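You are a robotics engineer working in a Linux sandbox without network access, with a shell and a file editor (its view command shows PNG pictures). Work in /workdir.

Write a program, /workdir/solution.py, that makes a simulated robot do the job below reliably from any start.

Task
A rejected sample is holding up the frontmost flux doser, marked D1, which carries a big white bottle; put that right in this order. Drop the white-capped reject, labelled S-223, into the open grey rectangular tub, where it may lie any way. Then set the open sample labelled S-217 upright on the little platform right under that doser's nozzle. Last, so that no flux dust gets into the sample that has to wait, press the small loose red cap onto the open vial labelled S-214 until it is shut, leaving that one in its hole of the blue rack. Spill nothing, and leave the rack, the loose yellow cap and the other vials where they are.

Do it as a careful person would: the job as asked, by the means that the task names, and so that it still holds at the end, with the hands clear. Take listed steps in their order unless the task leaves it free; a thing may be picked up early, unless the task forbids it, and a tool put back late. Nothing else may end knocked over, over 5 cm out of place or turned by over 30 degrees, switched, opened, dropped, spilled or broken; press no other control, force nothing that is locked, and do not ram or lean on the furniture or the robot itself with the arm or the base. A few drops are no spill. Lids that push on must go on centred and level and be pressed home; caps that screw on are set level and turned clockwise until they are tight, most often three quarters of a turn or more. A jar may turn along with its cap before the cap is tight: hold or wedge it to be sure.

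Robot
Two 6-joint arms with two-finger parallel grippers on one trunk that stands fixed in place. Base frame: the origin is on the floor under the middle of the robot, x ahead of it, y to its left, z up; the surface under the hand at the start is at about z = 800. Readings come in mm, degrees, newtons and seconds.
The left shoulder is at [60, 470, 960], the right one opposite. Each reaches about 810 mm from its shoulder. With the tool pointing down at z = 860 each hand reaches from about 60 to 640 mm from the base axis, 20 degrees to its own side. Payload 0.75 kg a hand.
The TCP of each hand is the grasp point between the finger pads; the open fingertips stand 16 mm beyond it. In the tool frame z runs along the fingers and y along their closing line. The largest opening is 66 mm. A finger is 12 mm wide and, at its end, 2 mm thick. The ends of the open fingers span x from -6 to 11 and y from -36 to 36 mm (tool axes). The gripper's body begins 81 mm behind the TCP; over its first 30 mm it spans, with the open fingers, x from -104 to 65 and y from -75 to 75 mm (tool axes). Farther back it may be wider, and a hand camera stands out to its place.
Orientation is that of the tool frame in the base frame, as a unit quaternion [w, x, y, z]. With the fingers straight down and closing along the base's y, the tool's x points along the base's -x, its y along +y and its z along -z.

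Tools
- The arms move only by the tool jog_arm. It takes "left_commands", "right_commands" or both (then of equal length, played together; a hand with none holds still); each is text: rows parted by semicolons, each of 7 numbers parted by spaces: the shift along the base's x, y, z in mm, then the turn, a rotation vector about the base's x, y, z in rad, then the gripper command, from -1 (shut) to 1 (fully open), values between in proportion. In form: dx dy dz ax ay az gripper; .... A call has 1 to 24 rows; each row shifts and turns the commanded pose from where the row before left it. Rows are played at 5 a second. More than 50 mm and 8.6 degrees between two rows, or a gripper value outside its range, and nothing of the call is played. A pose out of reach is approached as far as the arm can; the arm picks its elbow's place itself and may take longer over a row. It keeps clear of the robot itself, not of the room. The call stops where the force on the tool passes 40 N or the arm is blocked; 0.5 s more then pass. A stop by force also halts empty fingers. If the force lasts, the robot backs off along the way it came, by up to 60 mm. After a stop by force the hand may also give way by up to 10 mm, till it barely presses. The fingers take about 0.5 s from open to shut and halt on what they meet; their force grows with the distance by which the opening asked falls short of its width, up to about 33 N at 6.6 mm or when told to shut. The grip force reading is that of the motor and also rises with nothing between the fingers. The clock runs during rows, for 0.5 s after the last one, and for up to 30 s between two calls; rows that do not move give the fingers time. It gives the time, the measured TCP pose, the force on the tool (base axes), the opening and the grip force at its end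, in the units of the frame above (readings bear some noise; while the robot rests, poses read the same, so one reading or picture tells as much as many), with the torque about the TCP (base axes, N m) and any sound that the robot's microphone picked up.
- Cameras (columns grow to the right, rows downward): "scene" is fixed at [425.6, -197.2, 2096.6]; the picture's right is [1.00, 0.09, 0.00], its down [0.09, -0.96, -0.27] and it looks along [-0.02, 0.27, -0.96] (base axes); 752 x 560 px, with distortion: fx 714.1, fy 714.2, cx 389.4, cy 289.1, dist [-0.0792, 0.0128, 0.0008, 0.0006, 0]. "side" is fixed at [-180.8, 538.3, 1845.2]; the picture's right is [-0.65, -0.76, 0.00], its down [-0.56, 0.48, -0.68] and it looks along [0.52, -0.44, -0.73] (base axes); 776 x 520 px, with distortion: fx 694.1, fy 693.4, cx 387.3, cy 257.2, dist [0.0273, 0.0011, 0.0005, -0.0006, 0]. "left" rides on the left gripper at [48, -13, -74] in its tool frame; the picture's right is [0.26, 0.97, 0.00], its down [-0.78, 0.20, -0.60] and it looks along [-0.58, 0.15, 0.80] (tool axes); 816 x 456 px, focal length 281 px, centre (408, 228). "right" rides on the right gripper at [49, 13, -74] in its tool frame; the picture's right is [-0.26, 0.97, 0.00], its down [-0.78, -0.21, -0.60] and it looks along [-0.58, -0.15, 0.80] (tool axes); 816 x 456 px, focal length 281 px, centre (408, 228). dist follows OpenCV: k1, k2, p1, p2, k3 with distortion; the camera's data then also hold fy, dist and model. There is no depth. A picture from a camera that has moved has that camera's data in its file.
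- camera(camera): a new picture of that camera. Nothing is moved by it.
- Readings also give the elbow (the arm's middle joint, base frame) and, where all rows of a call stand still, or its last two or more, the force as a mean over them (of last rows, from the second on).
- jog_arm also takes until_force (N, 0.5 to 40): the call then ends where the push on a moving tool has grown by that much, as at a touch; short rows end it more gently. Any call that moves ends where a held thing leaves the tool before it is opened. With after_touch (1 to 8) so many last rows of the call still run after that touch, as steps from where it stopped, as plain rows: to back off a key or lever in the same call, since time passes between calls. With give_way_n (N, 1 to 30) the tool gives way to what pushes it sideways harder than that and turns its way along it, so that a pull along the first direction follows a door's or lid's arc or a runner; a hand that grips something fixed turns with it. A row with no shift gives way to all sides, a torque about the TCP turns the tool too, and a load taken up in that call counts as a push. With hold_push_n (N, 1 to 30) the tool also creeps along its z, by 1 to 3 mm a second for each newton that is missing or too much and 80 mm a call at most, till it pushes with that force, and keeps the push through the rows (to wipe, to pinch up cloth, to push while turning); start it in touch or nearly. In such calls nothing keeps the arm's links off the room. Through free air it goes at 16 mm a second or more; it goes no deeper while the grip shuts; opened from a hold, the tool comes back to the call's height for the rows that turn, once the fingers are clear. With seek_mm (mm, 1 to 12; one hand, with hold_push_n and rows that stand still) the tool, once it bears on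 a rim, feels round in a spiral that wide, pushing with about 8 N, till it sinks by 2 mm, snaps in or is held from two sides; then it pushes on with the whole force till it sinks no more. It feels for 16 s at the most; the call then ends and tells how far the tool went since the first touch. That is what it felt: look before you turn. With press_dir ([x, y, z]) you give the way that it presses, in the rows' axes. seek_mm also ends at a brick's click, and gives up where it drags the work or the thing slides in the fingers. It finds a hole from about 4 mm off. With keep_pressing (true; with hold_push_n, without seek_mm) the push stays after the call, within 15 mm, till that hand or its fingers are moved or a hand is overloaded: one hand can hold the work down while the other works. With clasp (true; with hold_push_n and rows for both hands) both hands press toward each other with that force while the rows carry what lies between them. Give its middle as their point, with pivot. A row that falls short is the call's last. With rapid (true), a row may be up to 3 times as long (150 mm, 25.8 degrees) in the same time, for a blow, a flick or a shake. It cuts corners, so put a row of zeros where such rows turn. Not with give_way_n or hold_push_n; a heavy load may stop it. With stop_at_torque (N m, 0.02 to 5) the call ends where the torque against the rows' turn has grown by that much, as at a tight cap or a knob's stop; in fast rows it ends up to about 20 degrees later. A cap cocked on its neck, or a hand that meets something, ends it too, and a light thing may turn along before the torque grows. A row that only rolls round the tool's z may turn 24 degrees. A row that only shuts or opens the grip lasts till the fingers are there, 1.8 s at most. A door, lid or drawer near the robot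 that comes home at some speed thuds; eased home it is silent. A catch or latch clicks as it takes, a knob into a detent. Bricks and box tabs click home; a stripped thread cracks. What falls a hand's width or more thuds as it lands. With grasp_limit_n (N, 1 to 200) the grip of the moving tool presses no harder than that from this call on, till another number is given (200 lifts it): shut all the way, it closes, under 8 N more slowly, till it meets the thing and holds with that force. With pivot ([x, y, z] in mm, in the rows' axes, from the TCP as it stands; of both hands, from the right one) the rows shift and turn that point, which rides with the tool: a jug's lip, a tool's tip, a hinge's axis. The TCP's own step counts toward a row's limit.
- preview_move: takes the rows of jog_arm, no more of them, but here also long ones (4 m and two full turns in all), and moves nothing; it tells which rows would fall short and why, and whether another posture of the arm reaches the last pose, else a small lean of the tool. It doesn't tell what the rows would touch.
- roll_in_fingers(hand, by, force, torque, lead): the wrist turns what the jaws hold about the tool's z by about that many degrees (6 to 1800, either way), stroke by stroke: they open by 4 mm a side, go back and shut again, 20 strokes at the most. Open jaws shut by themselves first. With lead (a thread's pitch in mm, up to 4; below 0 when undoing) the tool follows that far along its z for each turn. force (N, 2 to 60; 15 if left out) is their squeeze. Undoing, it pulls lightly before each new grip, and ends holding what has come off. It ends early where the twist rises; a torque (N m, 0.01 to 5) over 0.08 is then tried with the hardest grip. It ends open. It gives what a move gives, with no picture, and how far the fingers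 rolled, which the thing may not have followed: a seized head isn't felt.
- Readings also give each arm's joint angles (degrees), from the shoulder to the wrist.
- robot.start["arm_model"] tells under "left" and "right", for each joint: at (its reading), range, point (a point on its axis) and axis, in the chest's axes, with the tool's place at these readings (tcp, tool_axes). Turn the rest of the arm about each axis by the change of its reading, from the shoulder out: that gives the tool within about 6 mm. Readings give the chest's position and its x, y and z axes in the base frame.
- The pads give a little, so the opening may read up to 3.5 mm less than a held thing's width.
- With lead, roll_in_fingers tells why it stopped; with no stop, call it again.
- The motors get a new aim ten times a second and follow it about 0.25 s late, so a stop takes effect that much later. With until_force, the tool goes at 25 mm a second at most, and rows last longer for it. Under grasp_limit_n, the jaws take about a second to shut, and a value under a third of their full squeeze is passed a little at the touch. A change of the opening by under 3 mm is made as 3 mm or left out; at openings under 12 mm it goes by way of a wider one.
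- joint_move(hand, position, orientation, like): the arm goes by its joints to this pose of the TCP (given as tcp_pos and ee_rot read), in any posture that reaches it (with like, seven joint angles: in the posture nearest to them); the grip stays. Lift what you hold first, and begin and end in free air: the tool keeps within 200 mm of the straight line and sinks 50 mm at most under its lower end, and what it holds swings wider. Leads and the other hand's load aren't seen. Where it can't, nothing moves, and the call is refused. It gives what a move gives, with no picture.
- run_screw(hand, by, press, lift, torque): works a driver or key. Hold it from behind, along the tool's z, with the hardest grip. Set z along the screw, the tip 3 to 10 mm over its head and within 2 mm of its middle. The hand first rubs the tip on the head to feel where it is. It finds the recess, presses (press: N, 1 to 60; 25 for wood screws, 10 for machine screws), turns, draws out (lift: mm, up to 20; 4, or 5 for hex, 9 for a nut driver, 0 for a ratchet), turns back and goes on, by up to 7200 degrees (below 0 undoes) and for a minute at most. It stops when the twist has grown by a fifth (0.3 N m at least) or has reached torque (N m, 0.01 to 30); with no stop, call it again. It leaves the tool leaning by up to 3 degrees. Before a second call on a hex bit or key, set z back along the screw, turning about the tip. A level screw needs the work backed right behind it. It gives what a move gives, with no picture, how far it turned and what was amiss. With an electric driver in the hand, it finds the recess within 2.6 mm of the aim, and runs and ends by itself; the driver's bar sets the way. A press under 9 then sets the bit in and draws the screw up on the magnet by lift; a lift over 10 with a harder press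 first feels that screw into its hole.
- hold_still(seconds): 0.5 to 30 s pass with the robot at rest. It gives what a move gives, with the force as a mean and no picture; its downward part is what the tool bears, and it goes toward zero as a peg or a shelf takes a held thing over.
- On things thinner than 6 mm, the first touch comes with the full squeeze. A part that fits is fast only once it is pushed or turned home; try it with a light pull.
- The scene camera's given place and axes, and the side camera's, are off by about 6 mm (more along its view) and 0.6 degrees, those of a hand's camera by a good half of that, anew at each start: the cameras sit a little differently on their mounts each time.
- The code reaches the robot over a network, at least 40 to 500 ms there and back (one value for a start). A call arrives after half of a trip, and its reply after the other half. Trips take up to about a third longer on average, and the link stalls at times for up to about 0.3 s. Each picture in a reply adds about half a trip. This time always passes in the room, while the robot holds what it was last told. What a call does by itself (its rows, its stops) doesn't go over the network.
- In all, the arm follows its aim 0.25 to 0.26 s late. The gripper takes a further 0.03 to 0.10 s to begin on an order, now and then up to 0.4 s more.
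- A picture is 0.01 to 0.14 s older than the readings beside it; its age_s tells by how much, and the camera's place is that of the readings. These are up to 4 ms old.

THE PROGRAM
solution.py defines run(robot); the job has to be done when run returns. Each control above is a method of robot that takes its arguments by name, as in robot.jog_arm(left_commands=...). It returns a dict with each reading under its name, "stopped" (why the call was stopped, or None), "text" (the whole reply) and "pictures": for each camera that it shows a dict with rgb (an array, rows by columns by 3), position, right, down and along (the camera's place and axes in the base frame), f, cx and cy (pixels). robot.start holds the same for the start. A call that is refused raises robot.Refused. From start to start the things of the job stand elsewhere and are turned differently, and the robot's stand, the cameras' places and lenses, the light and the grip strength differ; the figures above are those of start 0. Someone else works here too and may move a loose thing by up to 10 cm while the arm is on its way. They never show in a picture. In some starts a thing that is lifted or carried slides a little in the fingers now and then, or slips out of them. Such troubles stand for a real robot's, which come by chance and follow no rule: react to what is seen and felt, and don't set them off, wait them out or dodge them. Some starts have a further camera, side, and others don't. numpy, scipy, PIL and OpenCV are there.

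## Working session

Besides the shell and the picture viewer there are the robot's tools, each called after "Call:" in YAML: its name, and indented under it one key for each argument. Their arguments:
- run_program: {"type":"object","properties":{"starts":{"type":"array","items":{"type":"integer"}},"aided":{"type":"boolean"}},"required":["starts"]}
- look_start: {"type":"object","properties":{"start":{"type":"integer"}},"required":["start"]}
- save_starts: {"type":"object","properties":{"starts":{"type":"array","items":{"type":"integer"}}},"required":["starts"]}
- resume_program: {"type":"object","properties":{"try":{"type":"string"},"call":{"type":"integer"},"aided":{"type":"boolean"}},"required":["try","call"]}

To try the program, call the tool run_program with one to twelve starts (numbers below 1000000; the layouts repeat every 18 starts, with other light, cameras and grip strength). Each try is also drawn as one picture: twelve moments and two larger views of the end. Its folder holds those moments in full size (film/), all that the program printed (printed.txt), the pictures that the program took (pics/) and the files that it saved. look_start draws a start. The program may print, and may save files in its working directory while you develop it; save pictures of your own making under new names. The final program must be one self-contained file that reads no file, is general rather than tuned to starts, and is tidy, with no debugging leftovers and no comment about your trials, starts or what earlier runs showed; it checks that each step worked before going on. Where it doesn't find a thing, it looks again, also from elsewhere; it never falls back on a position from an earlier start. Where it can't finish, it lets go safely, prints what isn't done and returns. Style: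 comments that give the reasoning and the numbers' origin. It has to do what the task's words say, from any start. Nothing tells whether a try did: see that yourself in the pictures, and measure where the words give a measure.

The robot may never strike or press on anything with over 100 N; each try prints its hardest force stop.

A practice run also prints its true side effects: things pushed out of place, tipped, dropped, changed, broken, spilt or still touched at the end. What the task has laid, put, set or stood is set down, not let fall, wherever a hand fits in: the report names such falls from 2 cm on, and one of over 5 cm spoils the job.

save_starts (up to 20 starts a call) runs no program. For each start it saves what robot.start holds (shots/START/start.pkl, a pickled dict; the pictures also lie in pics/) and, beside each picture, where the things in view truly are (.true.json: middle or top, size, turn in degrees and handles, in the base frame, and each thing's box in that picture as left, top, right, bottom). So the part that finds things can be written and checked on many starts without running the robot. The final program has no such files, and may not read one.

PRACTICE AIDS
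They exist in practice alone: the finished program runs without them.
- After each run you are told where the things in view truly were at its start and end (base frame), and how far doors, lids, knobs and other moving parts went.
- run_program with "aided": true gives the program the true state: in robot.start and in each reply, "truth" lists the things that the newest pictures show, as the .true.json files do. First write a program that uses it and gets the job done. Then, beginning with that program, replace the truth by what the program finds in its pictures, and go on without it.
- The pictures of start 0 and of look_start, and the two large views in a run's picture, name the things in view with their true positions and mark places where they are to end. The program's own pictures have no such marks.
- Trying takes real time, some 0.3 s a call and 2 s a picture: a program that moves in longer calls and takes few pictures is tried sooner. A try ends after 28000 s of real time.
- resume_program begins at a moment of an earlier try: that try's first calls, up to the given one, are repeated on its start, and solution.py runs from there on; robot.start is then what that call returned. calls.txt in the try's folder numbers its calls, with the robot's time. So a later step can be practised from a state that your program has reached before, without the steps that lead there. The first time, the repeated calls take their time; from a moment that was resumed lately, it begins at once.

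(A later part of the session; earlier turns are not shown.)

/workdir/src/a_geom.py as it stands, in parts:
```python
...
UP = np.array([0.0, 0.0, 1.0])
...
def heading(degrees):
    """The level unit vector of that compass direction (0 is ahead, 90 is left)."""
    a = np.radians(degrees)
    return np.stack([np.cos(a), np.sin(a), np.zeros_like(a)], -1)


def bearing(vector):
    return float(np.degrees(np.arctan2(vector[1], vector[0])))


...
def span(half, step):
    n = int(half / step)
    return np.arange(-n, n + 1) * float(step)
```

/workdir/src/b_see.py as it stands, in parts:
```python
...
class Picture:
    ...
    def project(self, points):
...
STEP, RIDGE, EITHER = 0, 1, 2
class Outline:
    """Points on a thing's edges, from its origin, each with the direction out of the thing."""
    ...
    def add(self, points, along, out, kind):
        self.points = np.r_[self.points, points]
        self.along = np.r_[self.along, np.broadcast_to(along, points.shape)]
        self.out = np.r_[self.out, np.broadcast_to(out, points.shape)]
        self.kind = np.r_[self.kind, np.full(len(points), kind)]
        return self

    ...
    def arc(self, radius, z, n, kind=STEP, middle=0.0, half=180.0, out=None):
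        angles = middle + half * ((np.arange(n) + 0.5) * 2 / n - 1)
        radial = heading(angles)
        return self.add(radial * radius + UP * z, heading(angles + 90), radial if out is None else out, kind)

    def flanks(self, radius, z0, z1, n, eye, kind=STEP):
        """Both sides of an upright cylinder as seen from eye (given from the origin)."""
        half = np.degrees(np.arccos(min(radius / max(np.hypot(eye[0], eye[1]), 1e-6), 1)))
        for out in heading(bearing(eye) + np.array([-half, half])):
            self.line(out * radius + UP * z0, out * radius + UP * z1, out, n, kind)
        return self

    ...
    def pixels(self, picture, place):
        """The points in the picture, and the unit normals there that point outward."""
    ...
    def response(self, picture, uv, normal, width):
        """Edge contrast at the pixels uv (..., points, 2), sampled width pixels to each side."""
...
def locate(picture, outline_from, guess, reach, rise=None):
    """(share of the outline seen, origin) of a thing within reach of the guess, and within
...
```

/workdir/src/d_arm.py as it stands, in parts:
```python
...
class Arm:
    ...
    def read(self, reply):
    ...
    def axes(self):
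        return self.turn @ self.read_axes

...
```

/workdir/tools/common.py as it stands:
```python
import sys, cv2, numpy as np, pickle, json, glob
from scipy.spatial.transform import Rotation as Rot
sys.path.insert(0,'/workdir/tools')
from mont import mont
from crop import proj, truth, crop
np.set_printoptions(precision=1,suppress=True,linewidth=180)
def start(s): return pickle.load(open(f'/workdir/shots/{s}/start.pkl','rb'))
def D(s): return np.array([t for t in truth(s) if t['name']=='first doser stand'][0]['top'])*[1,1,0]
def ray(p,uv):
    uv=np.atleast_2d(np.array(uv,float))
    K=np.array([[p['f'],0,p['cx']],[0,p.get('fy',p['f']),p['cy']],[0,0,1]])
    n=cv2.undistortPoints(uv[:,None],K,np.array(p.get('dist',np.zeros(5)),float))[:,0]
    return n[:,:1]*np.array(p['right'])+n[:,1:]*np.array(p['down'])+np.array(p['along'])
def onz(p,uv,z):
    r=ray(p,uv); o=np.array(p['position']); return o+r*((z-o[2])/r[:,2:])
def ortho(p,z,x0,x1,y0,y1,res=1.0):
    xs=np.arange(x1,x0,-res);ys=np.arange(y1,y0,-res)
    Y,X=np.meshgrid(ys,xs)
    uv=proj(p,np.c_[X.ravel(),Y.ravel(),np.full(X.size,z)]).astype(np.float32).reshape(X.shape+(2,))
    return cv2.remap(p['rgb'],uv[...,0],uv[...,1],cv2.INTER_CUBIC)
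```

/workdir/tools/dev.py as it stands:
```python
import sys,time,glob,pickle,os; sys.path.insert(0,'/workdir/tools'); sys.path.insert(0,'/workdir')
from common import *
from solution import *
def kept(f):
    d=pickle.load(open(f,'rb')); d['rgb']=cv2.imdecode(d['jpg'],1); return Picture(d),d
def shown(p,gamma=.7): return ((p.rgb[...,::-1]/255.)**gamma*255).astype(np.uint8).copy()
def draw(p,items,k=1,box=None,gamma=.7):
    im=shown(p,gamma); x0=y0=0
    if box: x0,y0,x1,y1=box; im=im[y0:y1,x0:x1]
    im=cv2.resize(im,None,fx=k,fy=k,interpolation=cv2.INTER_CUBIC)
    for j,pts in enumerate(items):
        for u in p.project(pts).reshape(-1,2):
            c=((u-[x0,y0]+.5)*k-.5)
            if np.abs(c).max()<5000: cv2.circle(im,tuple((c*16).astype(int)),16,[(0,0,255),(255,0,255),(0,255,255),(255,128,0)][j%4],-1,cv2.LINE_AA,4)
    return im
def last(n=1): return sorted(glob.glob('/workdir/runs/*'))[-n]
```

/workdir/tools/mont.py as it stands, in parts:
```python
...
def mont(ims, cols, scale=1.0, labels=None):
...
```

View /workdir/view/a.png

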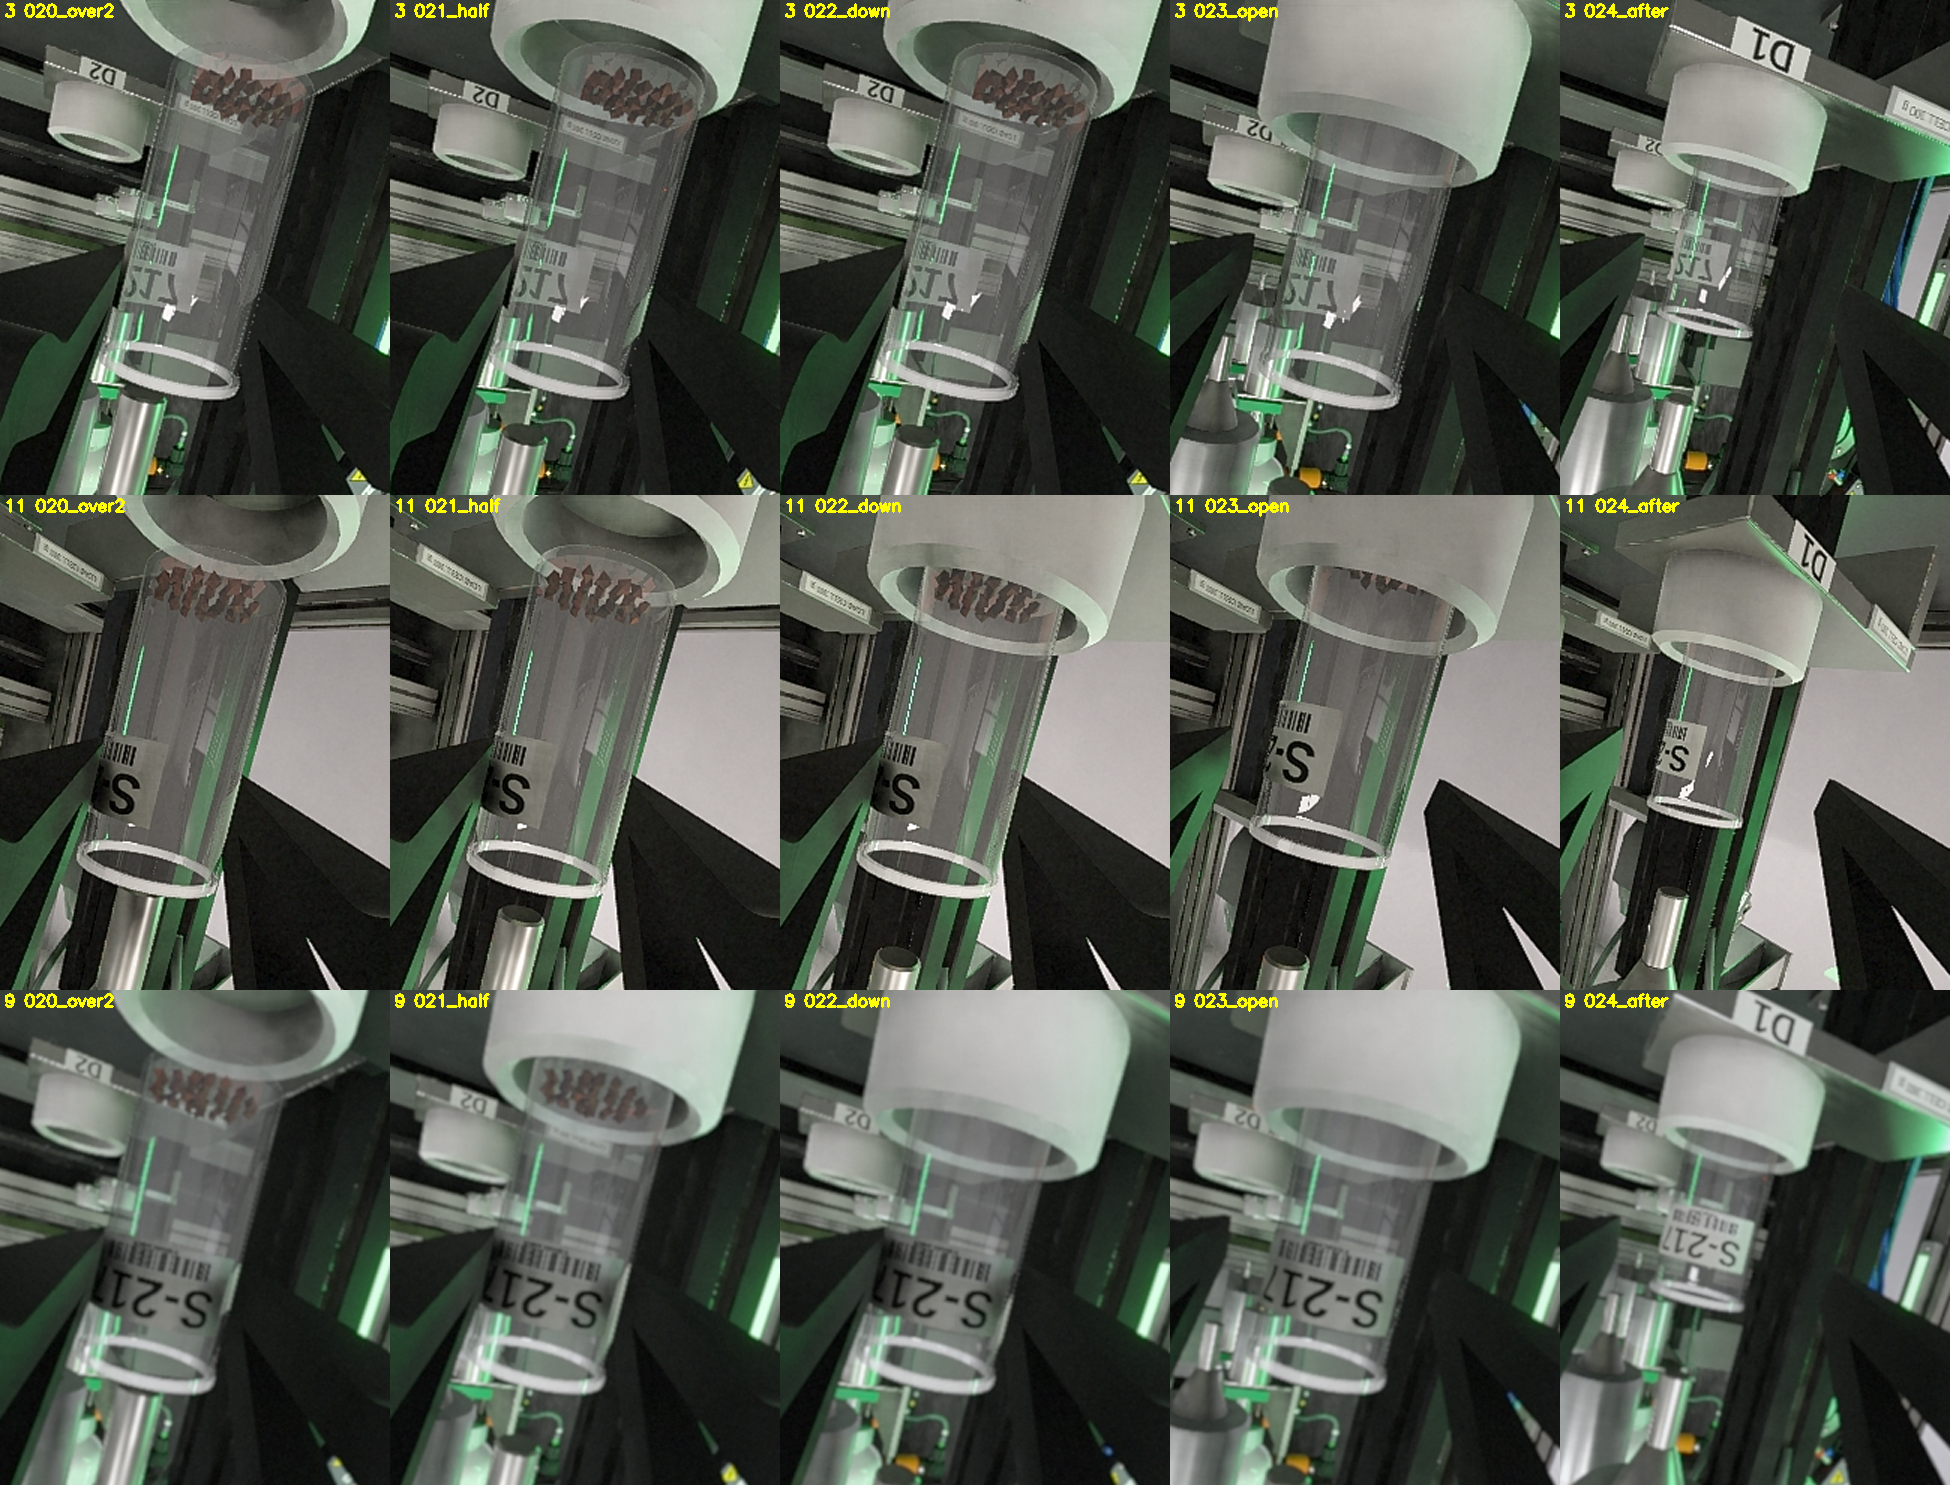

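```bash
cd /workdir && cat > /tmp/v.py <<'E'
exec(open('/workdir/tools/dev.py').read())
ims=[];lab=[]
for s,tag,box in [(11,'021_half',(340,0,560,110)),(3,'023_open',(340,30,560,140)),(3,'007_out',(340,0,560,110)),(11,'006_lifted',(340,0,560,110)),(3,'023_open',(310,190,530,300)),(11,'021_half',(310,190,530,300))]:
    p,d=kept(f'runs/013_start{s}/k{tag}.pkl')
    im=draw(p,[],4,box,1)
    ims.append(im);lab.append(f'{s} {tag}')
cv2.imwrite('view/a.png',mont(ims,2,1,lab))
for t in d['truth']: print(t)
E
python3 /tmp/v.py
```

```text
{'name': 'rejected sample vial', 'centre': [442.0, 70.0, 835.0], 'size': [32.0, 31.0, 62.0], 'yaw': -141.0, 'tilt': 0, 'foot_top_z': [804.0, 866.0]}
{'name': 'reject tub', 'centre': [447.0, 64.0, 856.0], 'size': [85.0, 70.0, 112.0], 'yaw': 91.0, 'tilt': 0, 'foot_top_z': [800.0, 912.0]}
{'name': 'sample vial', 'centre': [706.0, 371.0, 1043.0], 'size': [32.0, 31.0, 62.0], 'yaw': 30.0, 'tilt': 1, 'foot_top_z': [1012.0, 1074.0]}
{'name': 'first doser stand', 'top': [706.0, 370.0, 995.0], 'size': [35.0, 35.0], 'yaw': -90.0}
{'name': 'sample vial', 'centre': [435.0, -122.0, 835.0], 'size': [32.0, 31.0, 62.0], 'yaw': -90.0, 'tilt': 0, 'foot_top_z': [804.0, 866.0]}
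{'name': 'dosing cap', 'centre': [706.0, 370.0, 1286.0], 'size': [73.0, 73.0, 101.0], 'yaw': -90.0, 'tilt': 180, 'foot_top_z': [1236.0, 1337.0]}
{'name': 'main switch', 'centre': [610.0, 260.0, 859.0], 'handles': [[610.0, 260.0, 867.0]], 'moves': 'turns', 'axis': [0.0, 0.0, -1.0], 'pivot': [610.0, 260.0, 850.0], 'now': 90.0, 'shut_open': [0.0, 90.0]}
{'name': 'reset switch', 'centre': [521.0, 328.0, 860.0], 'handles': [[521.0, 328.0, 867.0]], 'moves': 'turns', 'axis': [0.0, 0.0, -1.0], 'pivot': [521.0, 328.0, 850.0], 'now': 60.0, 'shut_open': [0.0, 60.0]}
{'name': 'dosing cap', 'centre': [855.0, 360.0, 1286.0], 'size': [73.0, 73.0, 101.0], 'yaw': -90.0, 'tilt': 180, 'foot_top_z': [1236.0, 1337.0]}
{'name': 'front mixer cup', 'centre': [481.0, 483.0, 1206.0], 'moves': 'turns', 'axis': [0.0, -0.44, 0.9], 'pivot': [481.0, 473.0, 1226.0], 'now': 0.0, 'shut_open': [0.0, 360.0]}
{'name': 'extraction switch', 'centre': [529.0, 260.0, 860.0], 'handles': [[529.0, 260.0, 867.0]], 'moves': 'turns', 'axis': [0.0, 0.0, -1.0], 'pivot': [529.0, 260.0, 850.0], 'now': 60.0, 'shut_open': [0.0, 60.0]}
{'name': 'rear mixer cup', 'centre': [910.0, 557.0, 1206.0], 'moves': 'turns', 'axis': [0.0, -0.44, 0.9], 'pivot': [910.0, 548.0, 1226.0], 'now': 0.0, 'shut_open': [0.0, 360.0]}
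{'name': 'doser dial', 'centre': [529.0, 192.0, 860.0], 'handles': [[529.0, 192.0, 867.0]], 'moves': 'turns', 'axis': [0.0, 0.0, -1.0], 'pivot': [529.0, 192.0, 850.0], 'now': 0.0, 'shut_open': [0.0, 135.0]}
{'name': 'front mixer clamp', 'centre': [471.0, 484.0, 1268.0], 'handles': [[471.0, 496.0, 1276.0]], 'moves': 'turns', 'axis': [0.0, 0.44, -0.9], 'pivot': [471.0, 493.0, 1236.0], 'now': 0.0, 'shut_open': [0.0, 155.0]}
{'name': 'front clamp shoe', 'centre': [471.0, 503.0, 1273.0], 'moves': 'slides', 'axis': [0.0, -0.44, 0.9], 'now': -0.0, 'shut_open': [0.0, 4.0]}
{'name': 'rear mixer clamp', 'centre': [899.0, 559.0, 1268.0], 'handles': [[899.0, 571.0, 1276.0]], 'moves': 'turns', 'axis': [0.0, 0.44, -0.9], 'pivot': [899.0, 568.0, 1236.0], 'now': 0.0, 'shut_open': [0.0, 155.0]}
```

View /workdir/view/a.png

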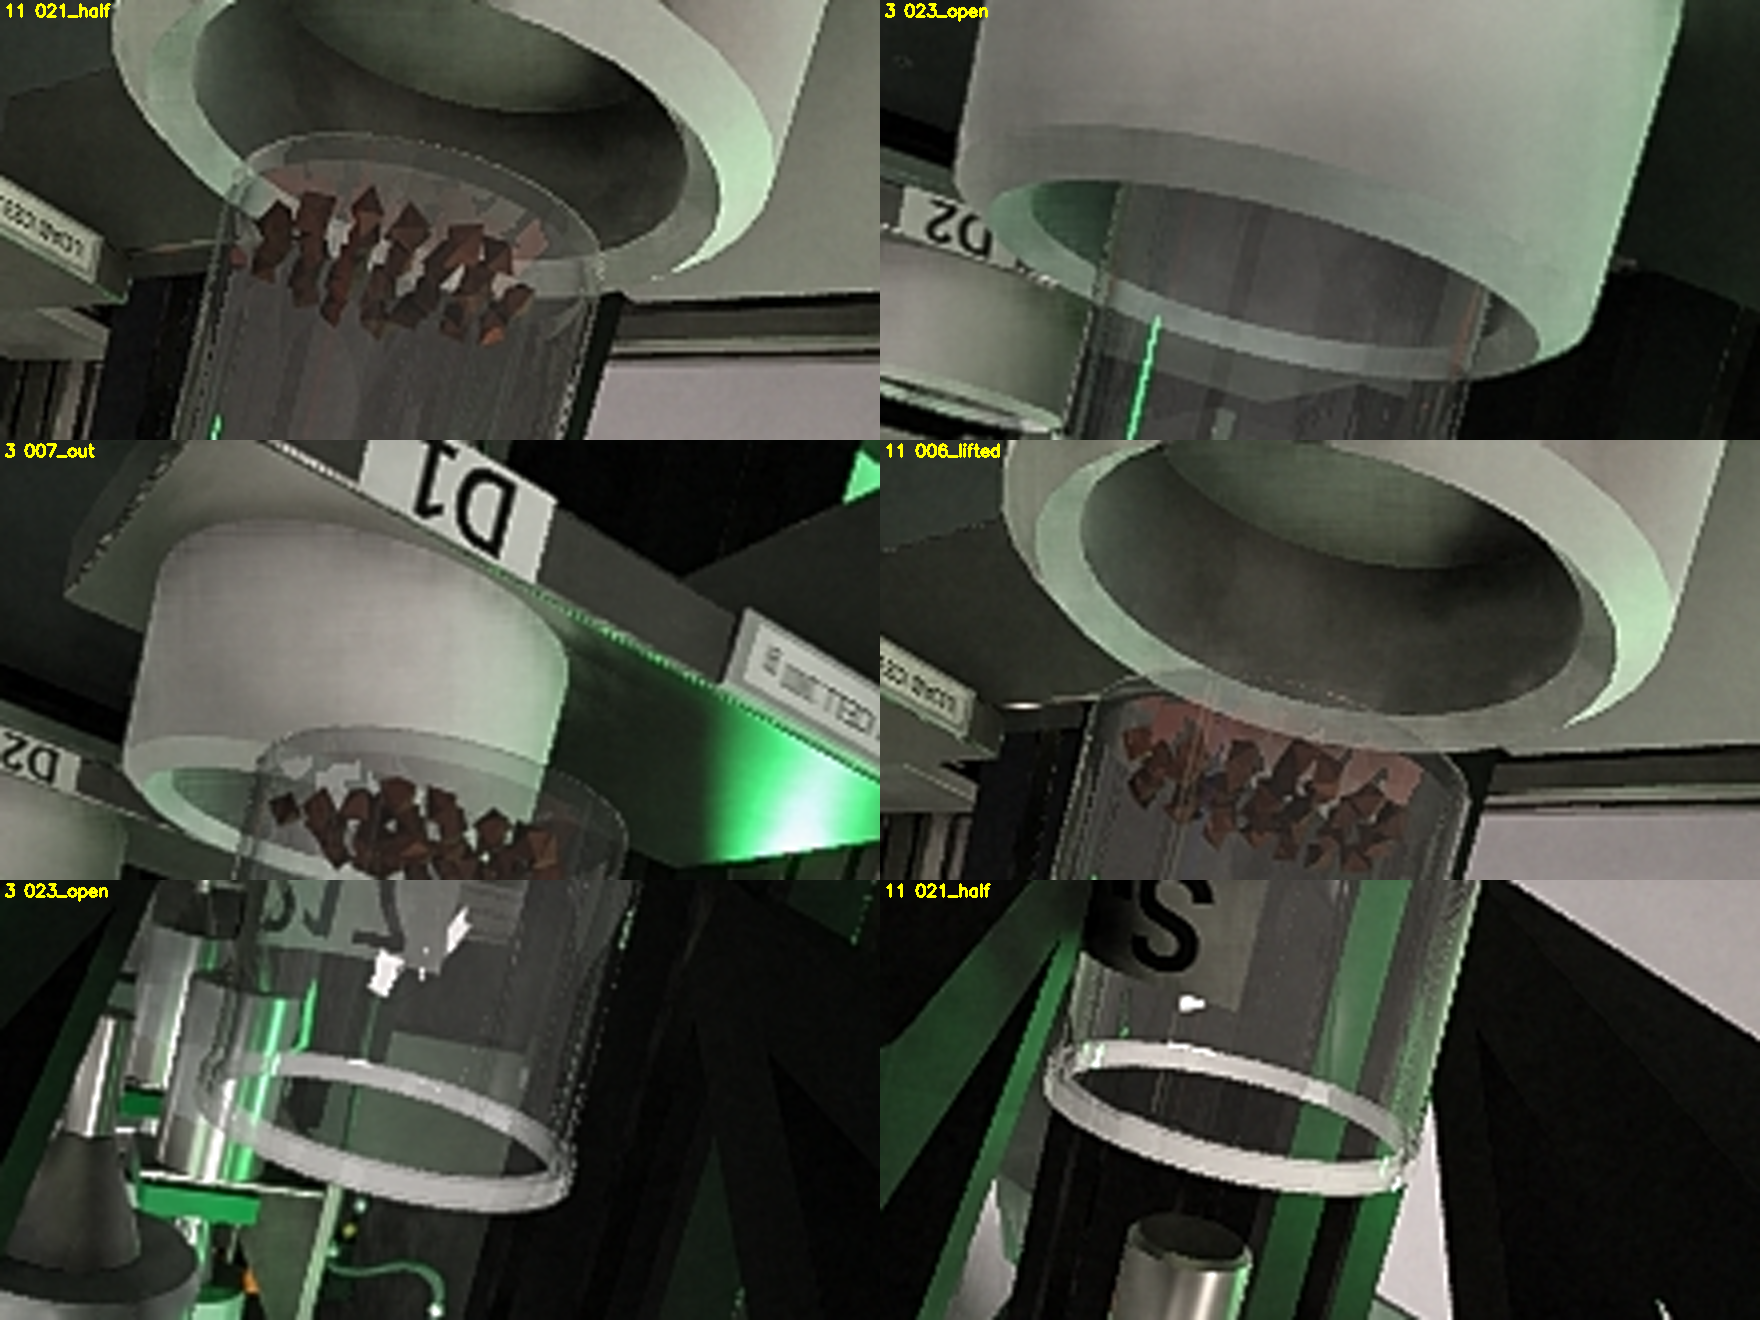

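```bash
cd /workdir && cat > tools/fitcup.py <<'E'
exec(open('/workdir/tools/dev.py').read())
from scipy.optimize import least_squares
P0=dict(Zt=1010.,Rt=20.5,Ro=23.,Zc=1007.5,Zb=987.,Rvi=14.3,Rvo=15.7,Zv0=1055.,Rn=5.5,Zn=1083.,Rb=29.,Zbar=1134.,Rc=18.1,Zc0=1052.,Zc1=1060.,Rcone=17.,Zcone=1110.)
names=list(P0)
def model(P,eye,parts,voff):
    o=Outline(full=0.3); near=bearing(eye)
    if 'cup' in parts:
        o.flanks(P['Ro'],992,1005,10,eye)
        for s in (-1,1):
            o.arc(P['Rt'],P['Zt'],6,STEP,near+s*118,14)
        if 'bottom' in parts: o.arc(P['Ro'],P['Zb'],10,STEP,near,50,-UP)
    if 'hole' in parts:
        a=near+np.arange(0,360,10.)+5
        o.add(heading(a)*17.5+UP*P['Zt'],heading(a+90),-heading(a),STEP)
    if 'floor' in parts: o.arc(17.5,995,8,STEP,near+180,25)
    if 'nozzle' in parts:
        o.flanks(P['Rn'],1086,1104,8,eye,EITHER)
        o.arc(P['Rn'],P['Zn'],5,STEP,near,50,-UP)
    if 'barrel' in parts:
        o.flanks(P['Rb'],1140,1175,8,eye,EITHER).arc(P['Rb'],P['Zbar'],12,STEP,near,65,-UP)
    n=len(o.points)
    if 'rim' in parts:
        o.arc(P['Rvo'],1057,12,STEP,near,70,UP).arc(P['Rvi'],P['Zv0'],10,STEP,near,55,-UP)
        o.arc(P['Rvo'],P['Zv0'],12,STEP,near+180,70,-UP).arc(P['Rvi'],1057,10,STEP,near+180,55,UP)
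        o.flanks(P['Rvo'],1055.5,1056.5,2,eye)
    if 'cap' in parts:
        o.flanks(P['Rc'],1053.5,1058.5,4,eye).arc(P['Rc'],P['Zc1'],14,STEP,near,65,UP).arc(P['Rc'],P['Zc0'],14,STEP,near,55,-UP)
    o.points[n:]+=voff
    return o
views=[]
for s in (3,11,9):
    for tag,parts in [('002_far','cup bottom nozzle barrel cap'),('003_near','cup bottom nozzle barrel cap'),('004_at','cup hole nozzle cap'),('006_lifted','cup hole floor barrel'),('007_out','cup bottom barrel'),('020_over2','hole nozzle'),('021_half','cup hole nozzle'),('023_open','cup hole rim'),('024_after','cup bottom hole nozzle barrel rim')]:
        p,d=kept(f'runs/013_start{s}/k{tag}.pkl'); parts=parts.split()
        views.append(dict(p=p,d=d,parts=parts,s=s,tag=tag,axes=p.axes.copy(),x=np.zeros(6)))
P=dict(P0)
for v in views:
    p=v['p']; sh,pl=locate(p,lambda e:model(P,e,v['parts'],0),v['d']['origin'],8)
    v['x'][:3]=pl
voffs={s:np.zeros(3) for s in (3,11,9)}
def unpack(x):
    P=dict(zip(names,x)); k=len(names)
    vo={s:np.r_[x[k+2*i:k+2*i+2],0] for i,s in enumerate((3,11,9))}
    return P,vo,x[k+6:].reshape(-1,6)
x=np.r_[[P0[n] for n in names],np.zeros(6),np.concatenate([v['x'] for v in views])]
def setup(v,P,vo,xv):
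    p=v['p']; p.axes=Rotation.from_rotvec(np.radians(xv[3:])).as_matrix()@v['axes']
    return model(P,p.pos-xv[:3],v['parts'],vo[v['s']] if 'rim' in v['parts'] else 0)
for reach in (5,4,3,2,2):
    P,vo,X=unpack(x)
    for v,xv in zip(views,X):
        o=setup(v,P,vo,xv); uv,nrm=o.pixels(v['p'],xv[:3]); offs=span(reach,.25)
        val=o.response(v['p'],uv+offs[:,None,None]*nrm,nrm,1.2); b=val.argmax(0)
        v['t']=uv+offs[b][:,None]*nrm; v['n']=nrm; v['w']=np.clip(val.max(0),0,1)*(np.abs(offs[b])<reach)
    def res(x):
        P,vo,X=unpack(x); r=[]
        for v,xv in zip(views,X):
            o=setup(v,P,vo,xv); r.append(((v['p'].project(o.points+xv[:3])-v['t'])*v['n']).sum(1)*v['w']); r.append(xv[3:]/0.4*0.5)
        r.append((x[:len(names)]-[P0[n] for n in names])*0.02); r.append(x[len(names):len(names)+6]*0.2)
        return np.concatenate(r)
    import scipy.sparse as sp
    rows=[];r0=0;N=len(res(x));S=sp.lil_matrix((N,len(x)))
    k=len(names)+6
    S[:,:k]=1
    for i,v in enumerate(views):
        n=len(v['w'])+3; S[r0:r0+n,k+6*i:k+6*i+6]=1; r0+=n
    sol=least_squares(res,x,loss='cauchy',f_scale=.7,jac_sparsity=S,max_nfev=25,diff_step=None); x=sol.x
    P,vo,X=unpack(x); print({k:round(v,2) for k,v in P.items()},vo,np.median(np.abs(sol.fun)))
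ims=[];lab=[]
for v,xv in zip(views,X):
    o=setup(v,P,vo,xv)
    print(v['s'],v['tag'],'shift',v['d']['shift']+v['d']['origin']-xv[:3],'rot',xv[3:],round(v['w'].mean(),2))
    if v['s']==11: ims.append(draw(v['p'],[o.points+xv[:3]],1.6,(290,0,560,400)));lab.append(v['tag'])
cv2.imwrite('view/a.png',mont(ims,5,1,lab))
E
time python3 tools/fitcup.py
```

```text
{'Zt': np.float64(1010.0), 'Rt': np.float64(21.36), 'Ro': np.float64(23.23), 'Zc': np.float64(1007.5), 'Zb': np.float64(986.89), 'Rvi': np.float64(14.06), 'Rvo': np.float64(15.72), 'Zv0': np.float64(1054.95), 'Rn': np.float64(5.48), 'Zn': np.float64(1083.28), 'Rb': np.float64(29.21), 'Zbar': np.float64(1133.6), 'Rc': np.float64(18.14), 'Zc0': np.float64(1051.87), 'Zc1': np.float64(1059.61), 'Rcone': np.float64(17.0), 'Zcone': np.float64(1110.0)} {3: array([-0.1,  0.2,  0. ]), 11: array([-0.2,  0.2,  0. ]), 9: array([-0.1, -0. ,  0. ])} 0.39792150500081874
{'Zt': np.float64(1009.95), 'Rt': np.float64(22.2), 'Ro': np.float64(23.23), 'Zc': np.float64(1007.5), 'Zb': np.float64(986.87), 'Rvi': np.float64(13.98), 'Rvo': np.float64(15.7), 'Zv0': np.float64(1054.96), 'Rn': np.float64(5.47), 'Zn': np.float64(1083.37), 'Rb': np.float64(29.26), 'Zbar': np.float64(1133.57), 'Rc': np.float64(18.15), 'Zc0': np.float64(1051.77), 'Zc1': np.float64(1059.53), 'Rcone': np.float64(17.0), 'Zcone': np.float64(1110.0)} {3: array([-0.2,  0.4,  0. ]), 11: array([-0.4,  0.4,  0. ]), 9: array([-0.2,  0. ,  0. ])} 0.3532408144727725
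{'Zt': np.float64(1009.85), 'Rt': np.float64(22.93), 'Ro': np.float64(23.24), 'Zc': np.float64(1007.5), 'Zb': np.float64(986.82), 'Rvi': np.float64(13.97), 'Rvo': np.float64(15.73), 'Zv0': np.float64(1054.98), 'Rn': np.float64(5.48), 'Zn': np.float64(1083.43), 'Rb': np.float64(29.27), 'Zbar': np.float64(1133.6), 'Rc': np.float64(18.13), 'Zc0': np.float64(1051.72), 'Zc1': np.float64(1059.51), 'Rcone': np.float64(17.0), 'Zcone': np.float64(1110.0)} {3: array([-0.3,  0.6,  0. ]), 11: array([-0.5,  0.5,  0. ]), 9: array([-0.2,  0.1,  0. ])} 0.29855503503776126
{'Zt': np.float64(1009.84), 'Rt': np.float64(23.05), 'Ro': np.float64(23.26), 'Zc': np.float64(1007.5), 'Zb': np.float64(986.82), 'Rvi': np.float64(13.99), 'Rvo': np.float64(15.72), 'Zv0': np.float64(1054.96), 'Rn': np.float64(5.47), 'Zn': np.float64(1083.47), 'Rb': np.float64(29.27), 'Zbar': np.float64(1133.63), 'Rc': np.float64(18.11), 'Zc0': np.float64(1051.74), 'Zc1': np.float64(1059.51), 'Rcone': np.float64(17.0), 'Zcone': np.float64(1110.0)} {3: array([-0.3,  0.7,  0. ]), 11: array([-0.5,  0.7,  0. ]), 9: array([-0.3,  0.1,  0. ])} 0.21432147230798176
{'Zt': np.float64(1009.83), 'Rt': np.float64(23.14), 'Ro': np.float64(23.27), 'Zc': np.float64(1007.5), 'Zb': np.float64(986.83), 'Rvi': np.float64(14.03), 'Rvo': np.float64(15.75), 'Zv0': np.float64(1054.96), 'Rn': np.float64(5.48), 'Zn': np.float64(1083.53), 'Rb': np.float64(29.28), 'Zbar': np.float64(1133.63), 'Rc': np.float64(18.1), 'Zc0': np.float64(1051.74), 'Zc1': np.float64(1059.52), 'Rcone': np.float64(17.0), 'Zcone': np.float64(1110.0)} {3: array([-0.4,  0.8,  0. ]), 11: array([-0.5,  0.7,  0. ]), 9: array([-0.3,  0.1,  0. ])} 0.21608310311012346
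3 002_far shift [ 6.9 -4.9  7.2] rot [ 0.1  0.1 -0.1] 0.37
3 003_near shift [  3.8 -36.6   5.3] rot [-0.1 -0.1 -0.1] 0.91
3 004_at shift [  2.7 -36.4   6.2] rot [-0.2  0.1 -0. ] 0.79
3 006_lifted shift [  2.7 -36.    6.5] rot [0.1 0.  0. ] 0.53
3 007_out shift [  4.4 -36.5   4.9] rot [ 0.1 -0.2  0.1] 0.68
3 020_over2 shift [ -3.  -38.7   7.5] rot [-0.   0.1  0. ] 0.49
3 021_half shift [  3.1 -36.4   4.4] rot [ 0.3 -0.   0. ] 0.57
3 023_open shift [  1.9 -37.3   5.5] rot [ 0.2  0.2 -0.1] 0.69
3 024_after shift [  3.3 -37.8   4.5] rot [ 0.1 -0.   0.1] 0.78
11 002_far shift [10.  18.5 -3.7] rot [-0.1  0.   0.4] 0.93
11 003_near shift [ 6.9 19.3 -3.7] rot [0. 0. 0.] 0.92
11 004_at shift [ 6.8 18.7 -3. ] rot [-0.1 -0.2 -0.1] 0.57
11 006_lifted shift [ 5.8 17.3 -4.4] rot [0.  0.1 0. ] 0.45
11 007_out shift [ 6.9 18.9 -5.3] rot [0.3 0.  0. ] 0.85
11 020_over2 shift [ 4.9 16.2 -3.9] rot [-0.1 -0.1 -0. ] 0.73
11 021_half shift [ 6.3 17.8 -4.6] rot [-0.   0.1  0. ] 0.68
11 023_open shift [ 5.9 17.8 -4.4] rot [ 0.   0.4 -0.1] 0.7
11 024_after shift [ 7.  19.2 -4.5] rot [0.1 0.1 0. ] 0.84
9 002_far shift [16.4  6.2 -0.6] rot [-0.2 -0.2 -0. ] 0.81
9 003_near shift [17.8  8.   1.7] rot [-0.  0.  0.] 0.71
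9 004_at shift [14.7  5.5  1.9] rot [-0.1  0.1 -0. ] 0.74
9 006_lifted shift [15.1  5.3  2.5] rot [ 0.1 -0.   0. ] 0.44
9 007_out shift [16.2  5.8  0.6] rot [ 0.2 -0.   0.2] 0.73
9 020_over2 shift [12.3  2.2  4.1] rot [-0.2 -0.1 -0.1] 0.57
9 021_half shift [15.9  3.6  1.7] rot [ 0.2  0.  -0. ] 0.72
9 023_open shift [15.9  3.5  3.2] rot [-0.2  0.2  0. ] 0.72
9 024_after shift [16.2  4.   1. ] rot [ 0.1 -0.1  0.1] 0.73
real	0m58.525s
user	0m58.311s
sys	0m0.404s
```

View /workdir/view/a.png

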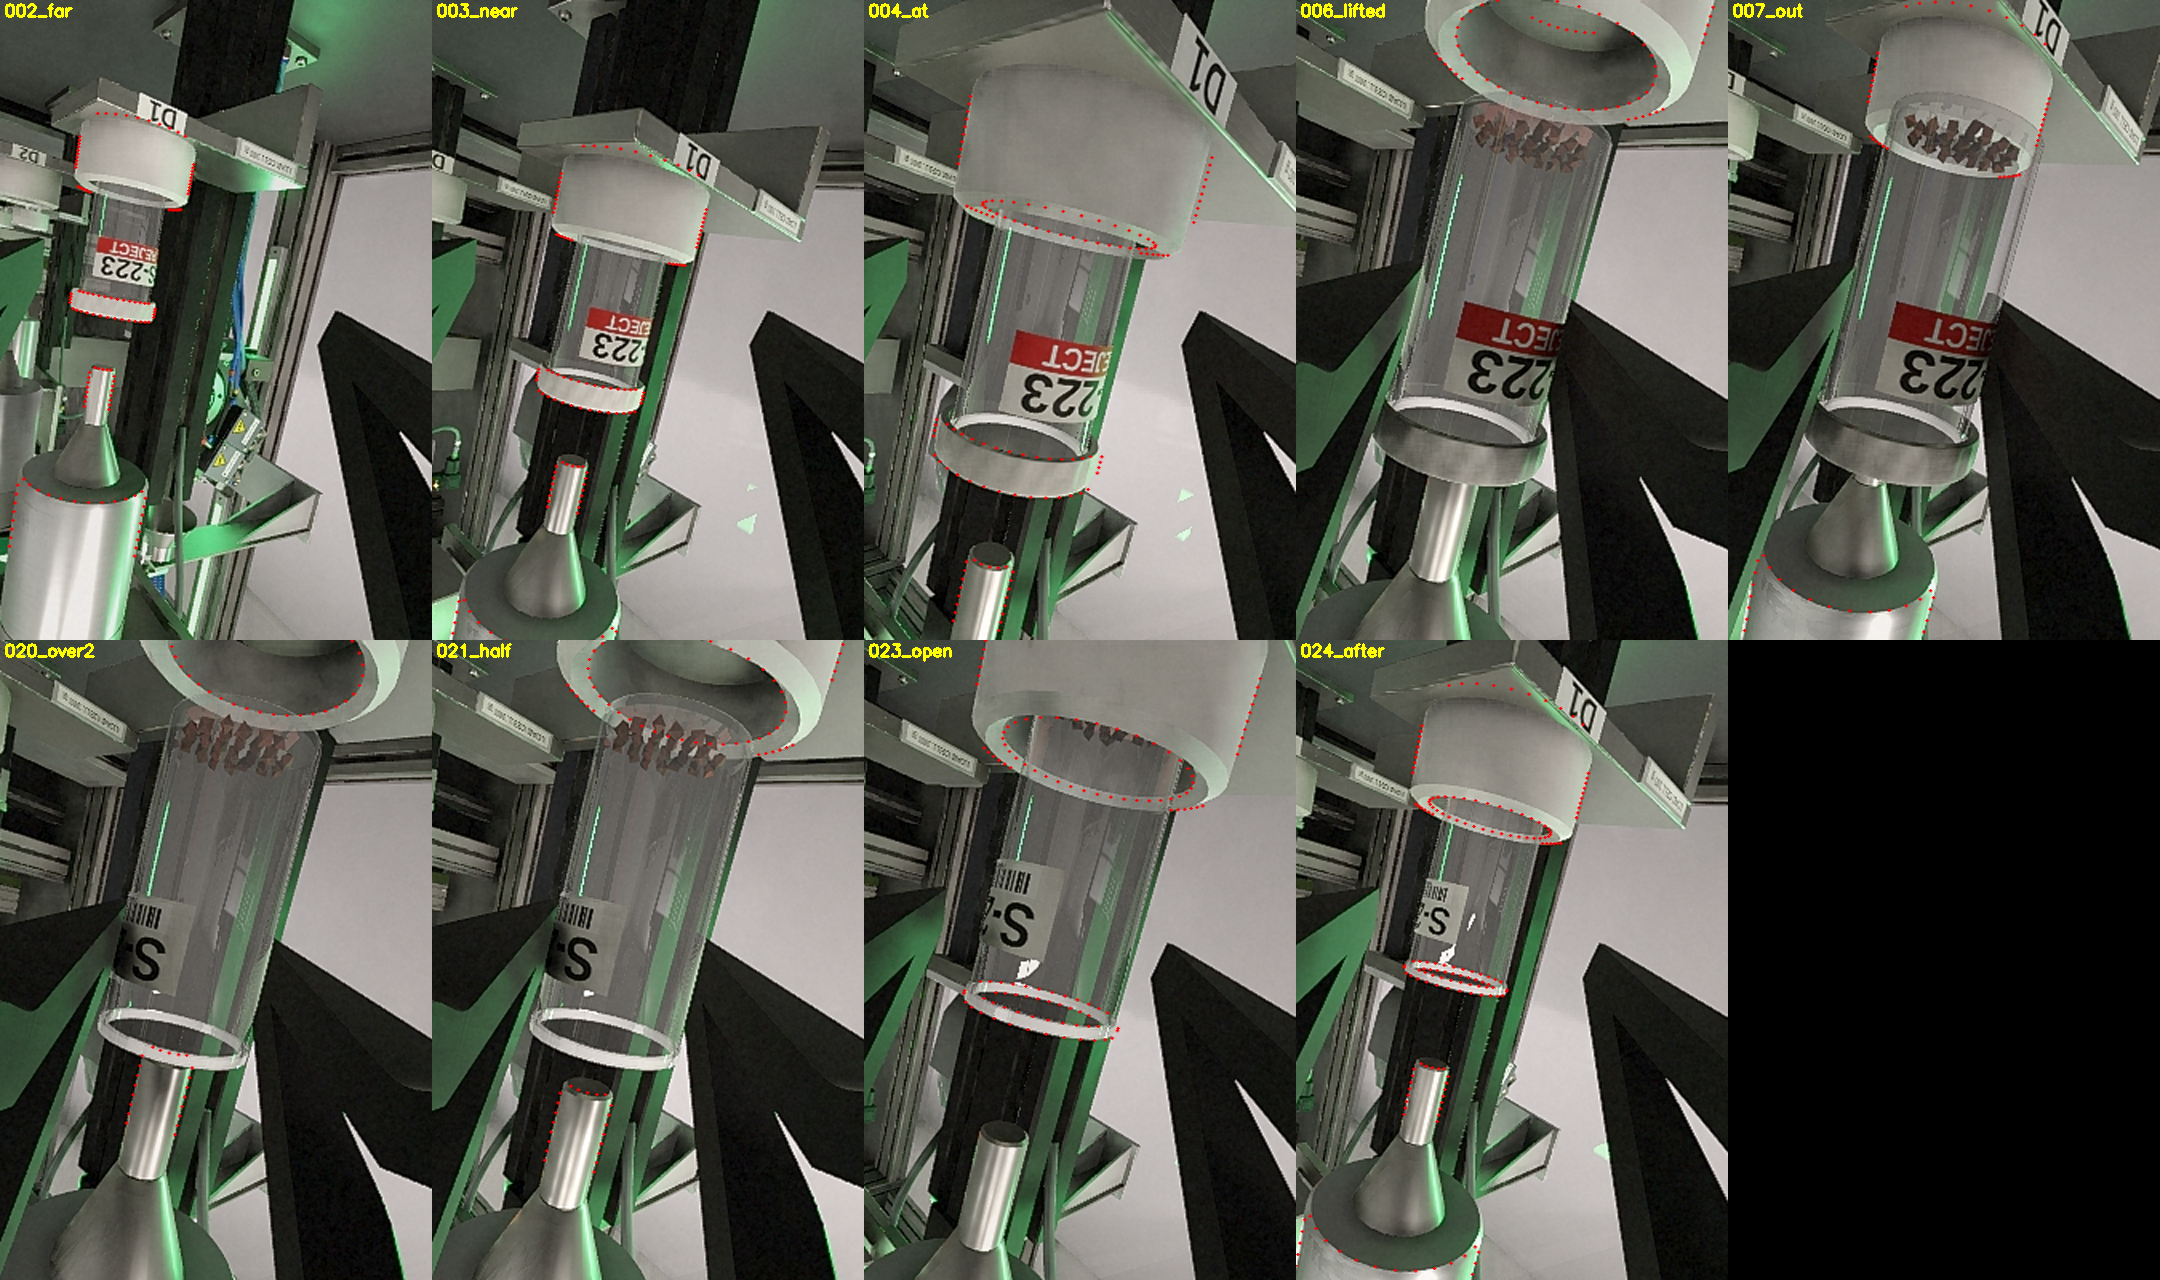

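```bash
cd /workdir && python3 - <<'E'
t=open('tools/fitcup.py').read()
t=t.replace("P0=dict(Zt=1010.,Rt=20.5,Ro=23.,Zc=1007.5,Zb=987.,","P0=dict(Zt=1010.,Rt=20.3,Ro=23.3,Zc=1007.5,Zb=990.,Zf=995.,")
t=t.replace("o.arc(P['Rt'],P['Zt'],6,STEP,near+s*118,14)","o.arc(P['Ro'],P['Zt'],6,STEP,near+s*108,18)")
t=t.replace("""        a=near+np.arange(0,360,10.)+5
        o.add(heading(a)*17.5+UP*P['Zt'],heading(a+90),-heading(a),STEP)""","""        a=near+np.arange(-45,46,7.5)
        o.add(heading(a)*P['Rt']+UP*P['Zt'],heading(a+90),-heading(a),STEP)
        a=near+180+np.arange(-85,86,7.5)
        o.add(heading(a)*17.5+UP*P['Zc'],heading(a+90),-heading(a),STEP)""")
t=t.replace("o.arc(17.5,995,8","o.arc(17.5,P['Zf'],8")
t=t.replace("v['d']['origin'],8)","v['d']['origin'],40 if 'far' in v['tag'] else 9)")
t=t.replace("('004_at','cup hole nozzle cap')","('004_at','cup nozzle cap')")
t=t.replace("round(v,2) for k,v in P.items()","round(float(v),2) for k,v in P.items()")
t=t.replace("if v['s']==11: ims.append(draw(v['p'],[o.points+xv[:3]],1.6,(290,0,560,400)))","if v['s']==3: ims.append(draw(v['p'],[o.points+xv[:3]],1.3,(290,0,560,400)))")
t=t.replace("for reach in (5,4,3,2,2):","for reach in (7,5,3,2):")
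open('tools/fitcup.py','w').write(t)
E
time python3 tools/fitcup.py | tail -29
```

```text
{'Zt': 1009.84, 'Rt': 19.76, 'Ro': 23.39, 'Zc': 1008.2, 'Zb': 989.74, 'Zf': 995.34, 'Rvi': 14.47, 'Rvo': 15.87, 'Zv0': 1054.74, 'Rn': 5.5, 'Zn': 1083.58, 'Rb': 29.33, 'Zbar': 1133.55, 'Rc': 18.16, 'Zc0': 1052.06, 'Zc1': 1059.76, 'Rcone': 17.0, 'Zcone': 1110.0} {3: array([0.1, 0.3, 0. ]), 11: array([-0.3,  0.2,  0. ]), 9: array([-0.1,  0.3,  0. ])} 0.2383166158904674
{'Zt': 1009.89, 'Rt': 19.77, 'Ro': 23.4, 'Zc': 1008.22, 'Zb': 989.75, 'Zf': 995.42, 'Rvi': 14.48, 'Rvo': 15.84, 'Zv0': 1054.75, 'Rn': 5.5, 'Zn': 1083.63, 'Rb': 29.33, 'Zbar': 1133.56, 'Rc': 18.14, 'Zc0': 1052.09, 'Zc1': 1059.76, 'Rcone': 17.0, 'Zcone': 1110.0} {3: array([0.1, 0.5, 0. ]), 11: array([-0.4,  0.2,  0. ]), 9: array([-0.1,  0.3,  0. ])} 0.21214704653540864
3 002_far shift [  7.3 -32.5   5.8] rot [-0.1 -0.   0. ] 0.9
3 003_near shift [  4.4 -36.5   6. ] rot [-0.1 -0.  -0. ] 0.93
3 004_at shift [  2.4 -36.6   6.2] rot [-0.1  0.   0. ] 0.89
3 006_lifted shift [  2.3 -36.1   5.3] rot [0.  0.1 0. ] 0.5
3 007_out shift [  4.3 -36.2   5.6] rot [-0.1  0.   0. ] 0.74
3 020_over2 shift [  1.8 -36.8   3. ] rot [ 0.1 -0.3 -0. ] 0.57
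3 021_half shift [  1.8 -36.9   3.7] rot [ 0.2 -0.1 -0. ] 0.63
3 023_open shift [  1.3 -37.4   4.6] rot [ 0.2  0.  -0.1] 0.81
3 024_after shift [  2.7 -37.8   4.3] rot [0.1 0.  0. ] 0.81
11 002_far shift [11.4 20.7 -3.3] rot [-0.1 -0.  -0. ] 0.95
11 003_near shift [ 6.9 19.4 -3.5] rot [0. 0. 0.] 0.9
11 004_at shift [ 5.4 17.4 -4. ] rot [ 0.1 -0.1 -0. ] 0.76
11 006_lifted shift [ 1.8  9.7 -3.5] rot [-0.1 -0.3  0.2] 0.36
11 007_out shift [ 7.  19.3 -4.2] rot [ 0.1  0.2 -0. ] 0.82
11 020_over2 shift [ 6.1 17.6 -7. ] rot [ 0.2 -0.2 -0. ] 0.74
11 021_half shift [ 5.5 17.  -6.4] rot [ 0.2 -0.2  0. ] 0.53
11 023_open shift [ 4.8 15.8 -5.5] rot [0.3 0.  0.1] 0.66
11 024_after shift [ 6.1 18.4 -4.6] rot [ 0.1  0.1 -0. ] 0.88
9 002_far shift [18.   7.2  0.3] rot [-0.1 -0.   0. ] 0.85
9 003_near shift [16.   6.4  1.1] rot [0.1 0.  0.1] 0.84
9 004_at shift [14.4  5.3  1.9] rot [0.  0.1 0. ] 0.91
9 006_lifted shift [15.2  5.6  0.4] rot [ 0.2 -0.2  0. ] 0.44
9 007_out shift [16.5  6.6  1.9] rot [-0.1  0.   0. ] 0.7
9 020_over2 shift [9.2 1.1 3. ] rot [ 0.2 -0.2 -0. ] 0.54
9 021_half shift [14.9  3.2  0.9] rot [ 0.2 -0.2 -0. ] 0.76
9 023_open shift [13.6  3.1  1.9] rot [ 0.1 -0.  -0.1] 0.77
9 024_after shift [15.4  4.1  0.7] rot [ 0.2 -0.1  0. ] 0.82
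real	0m51.945s
user	0m51.543s
sys	0m0.540s
```

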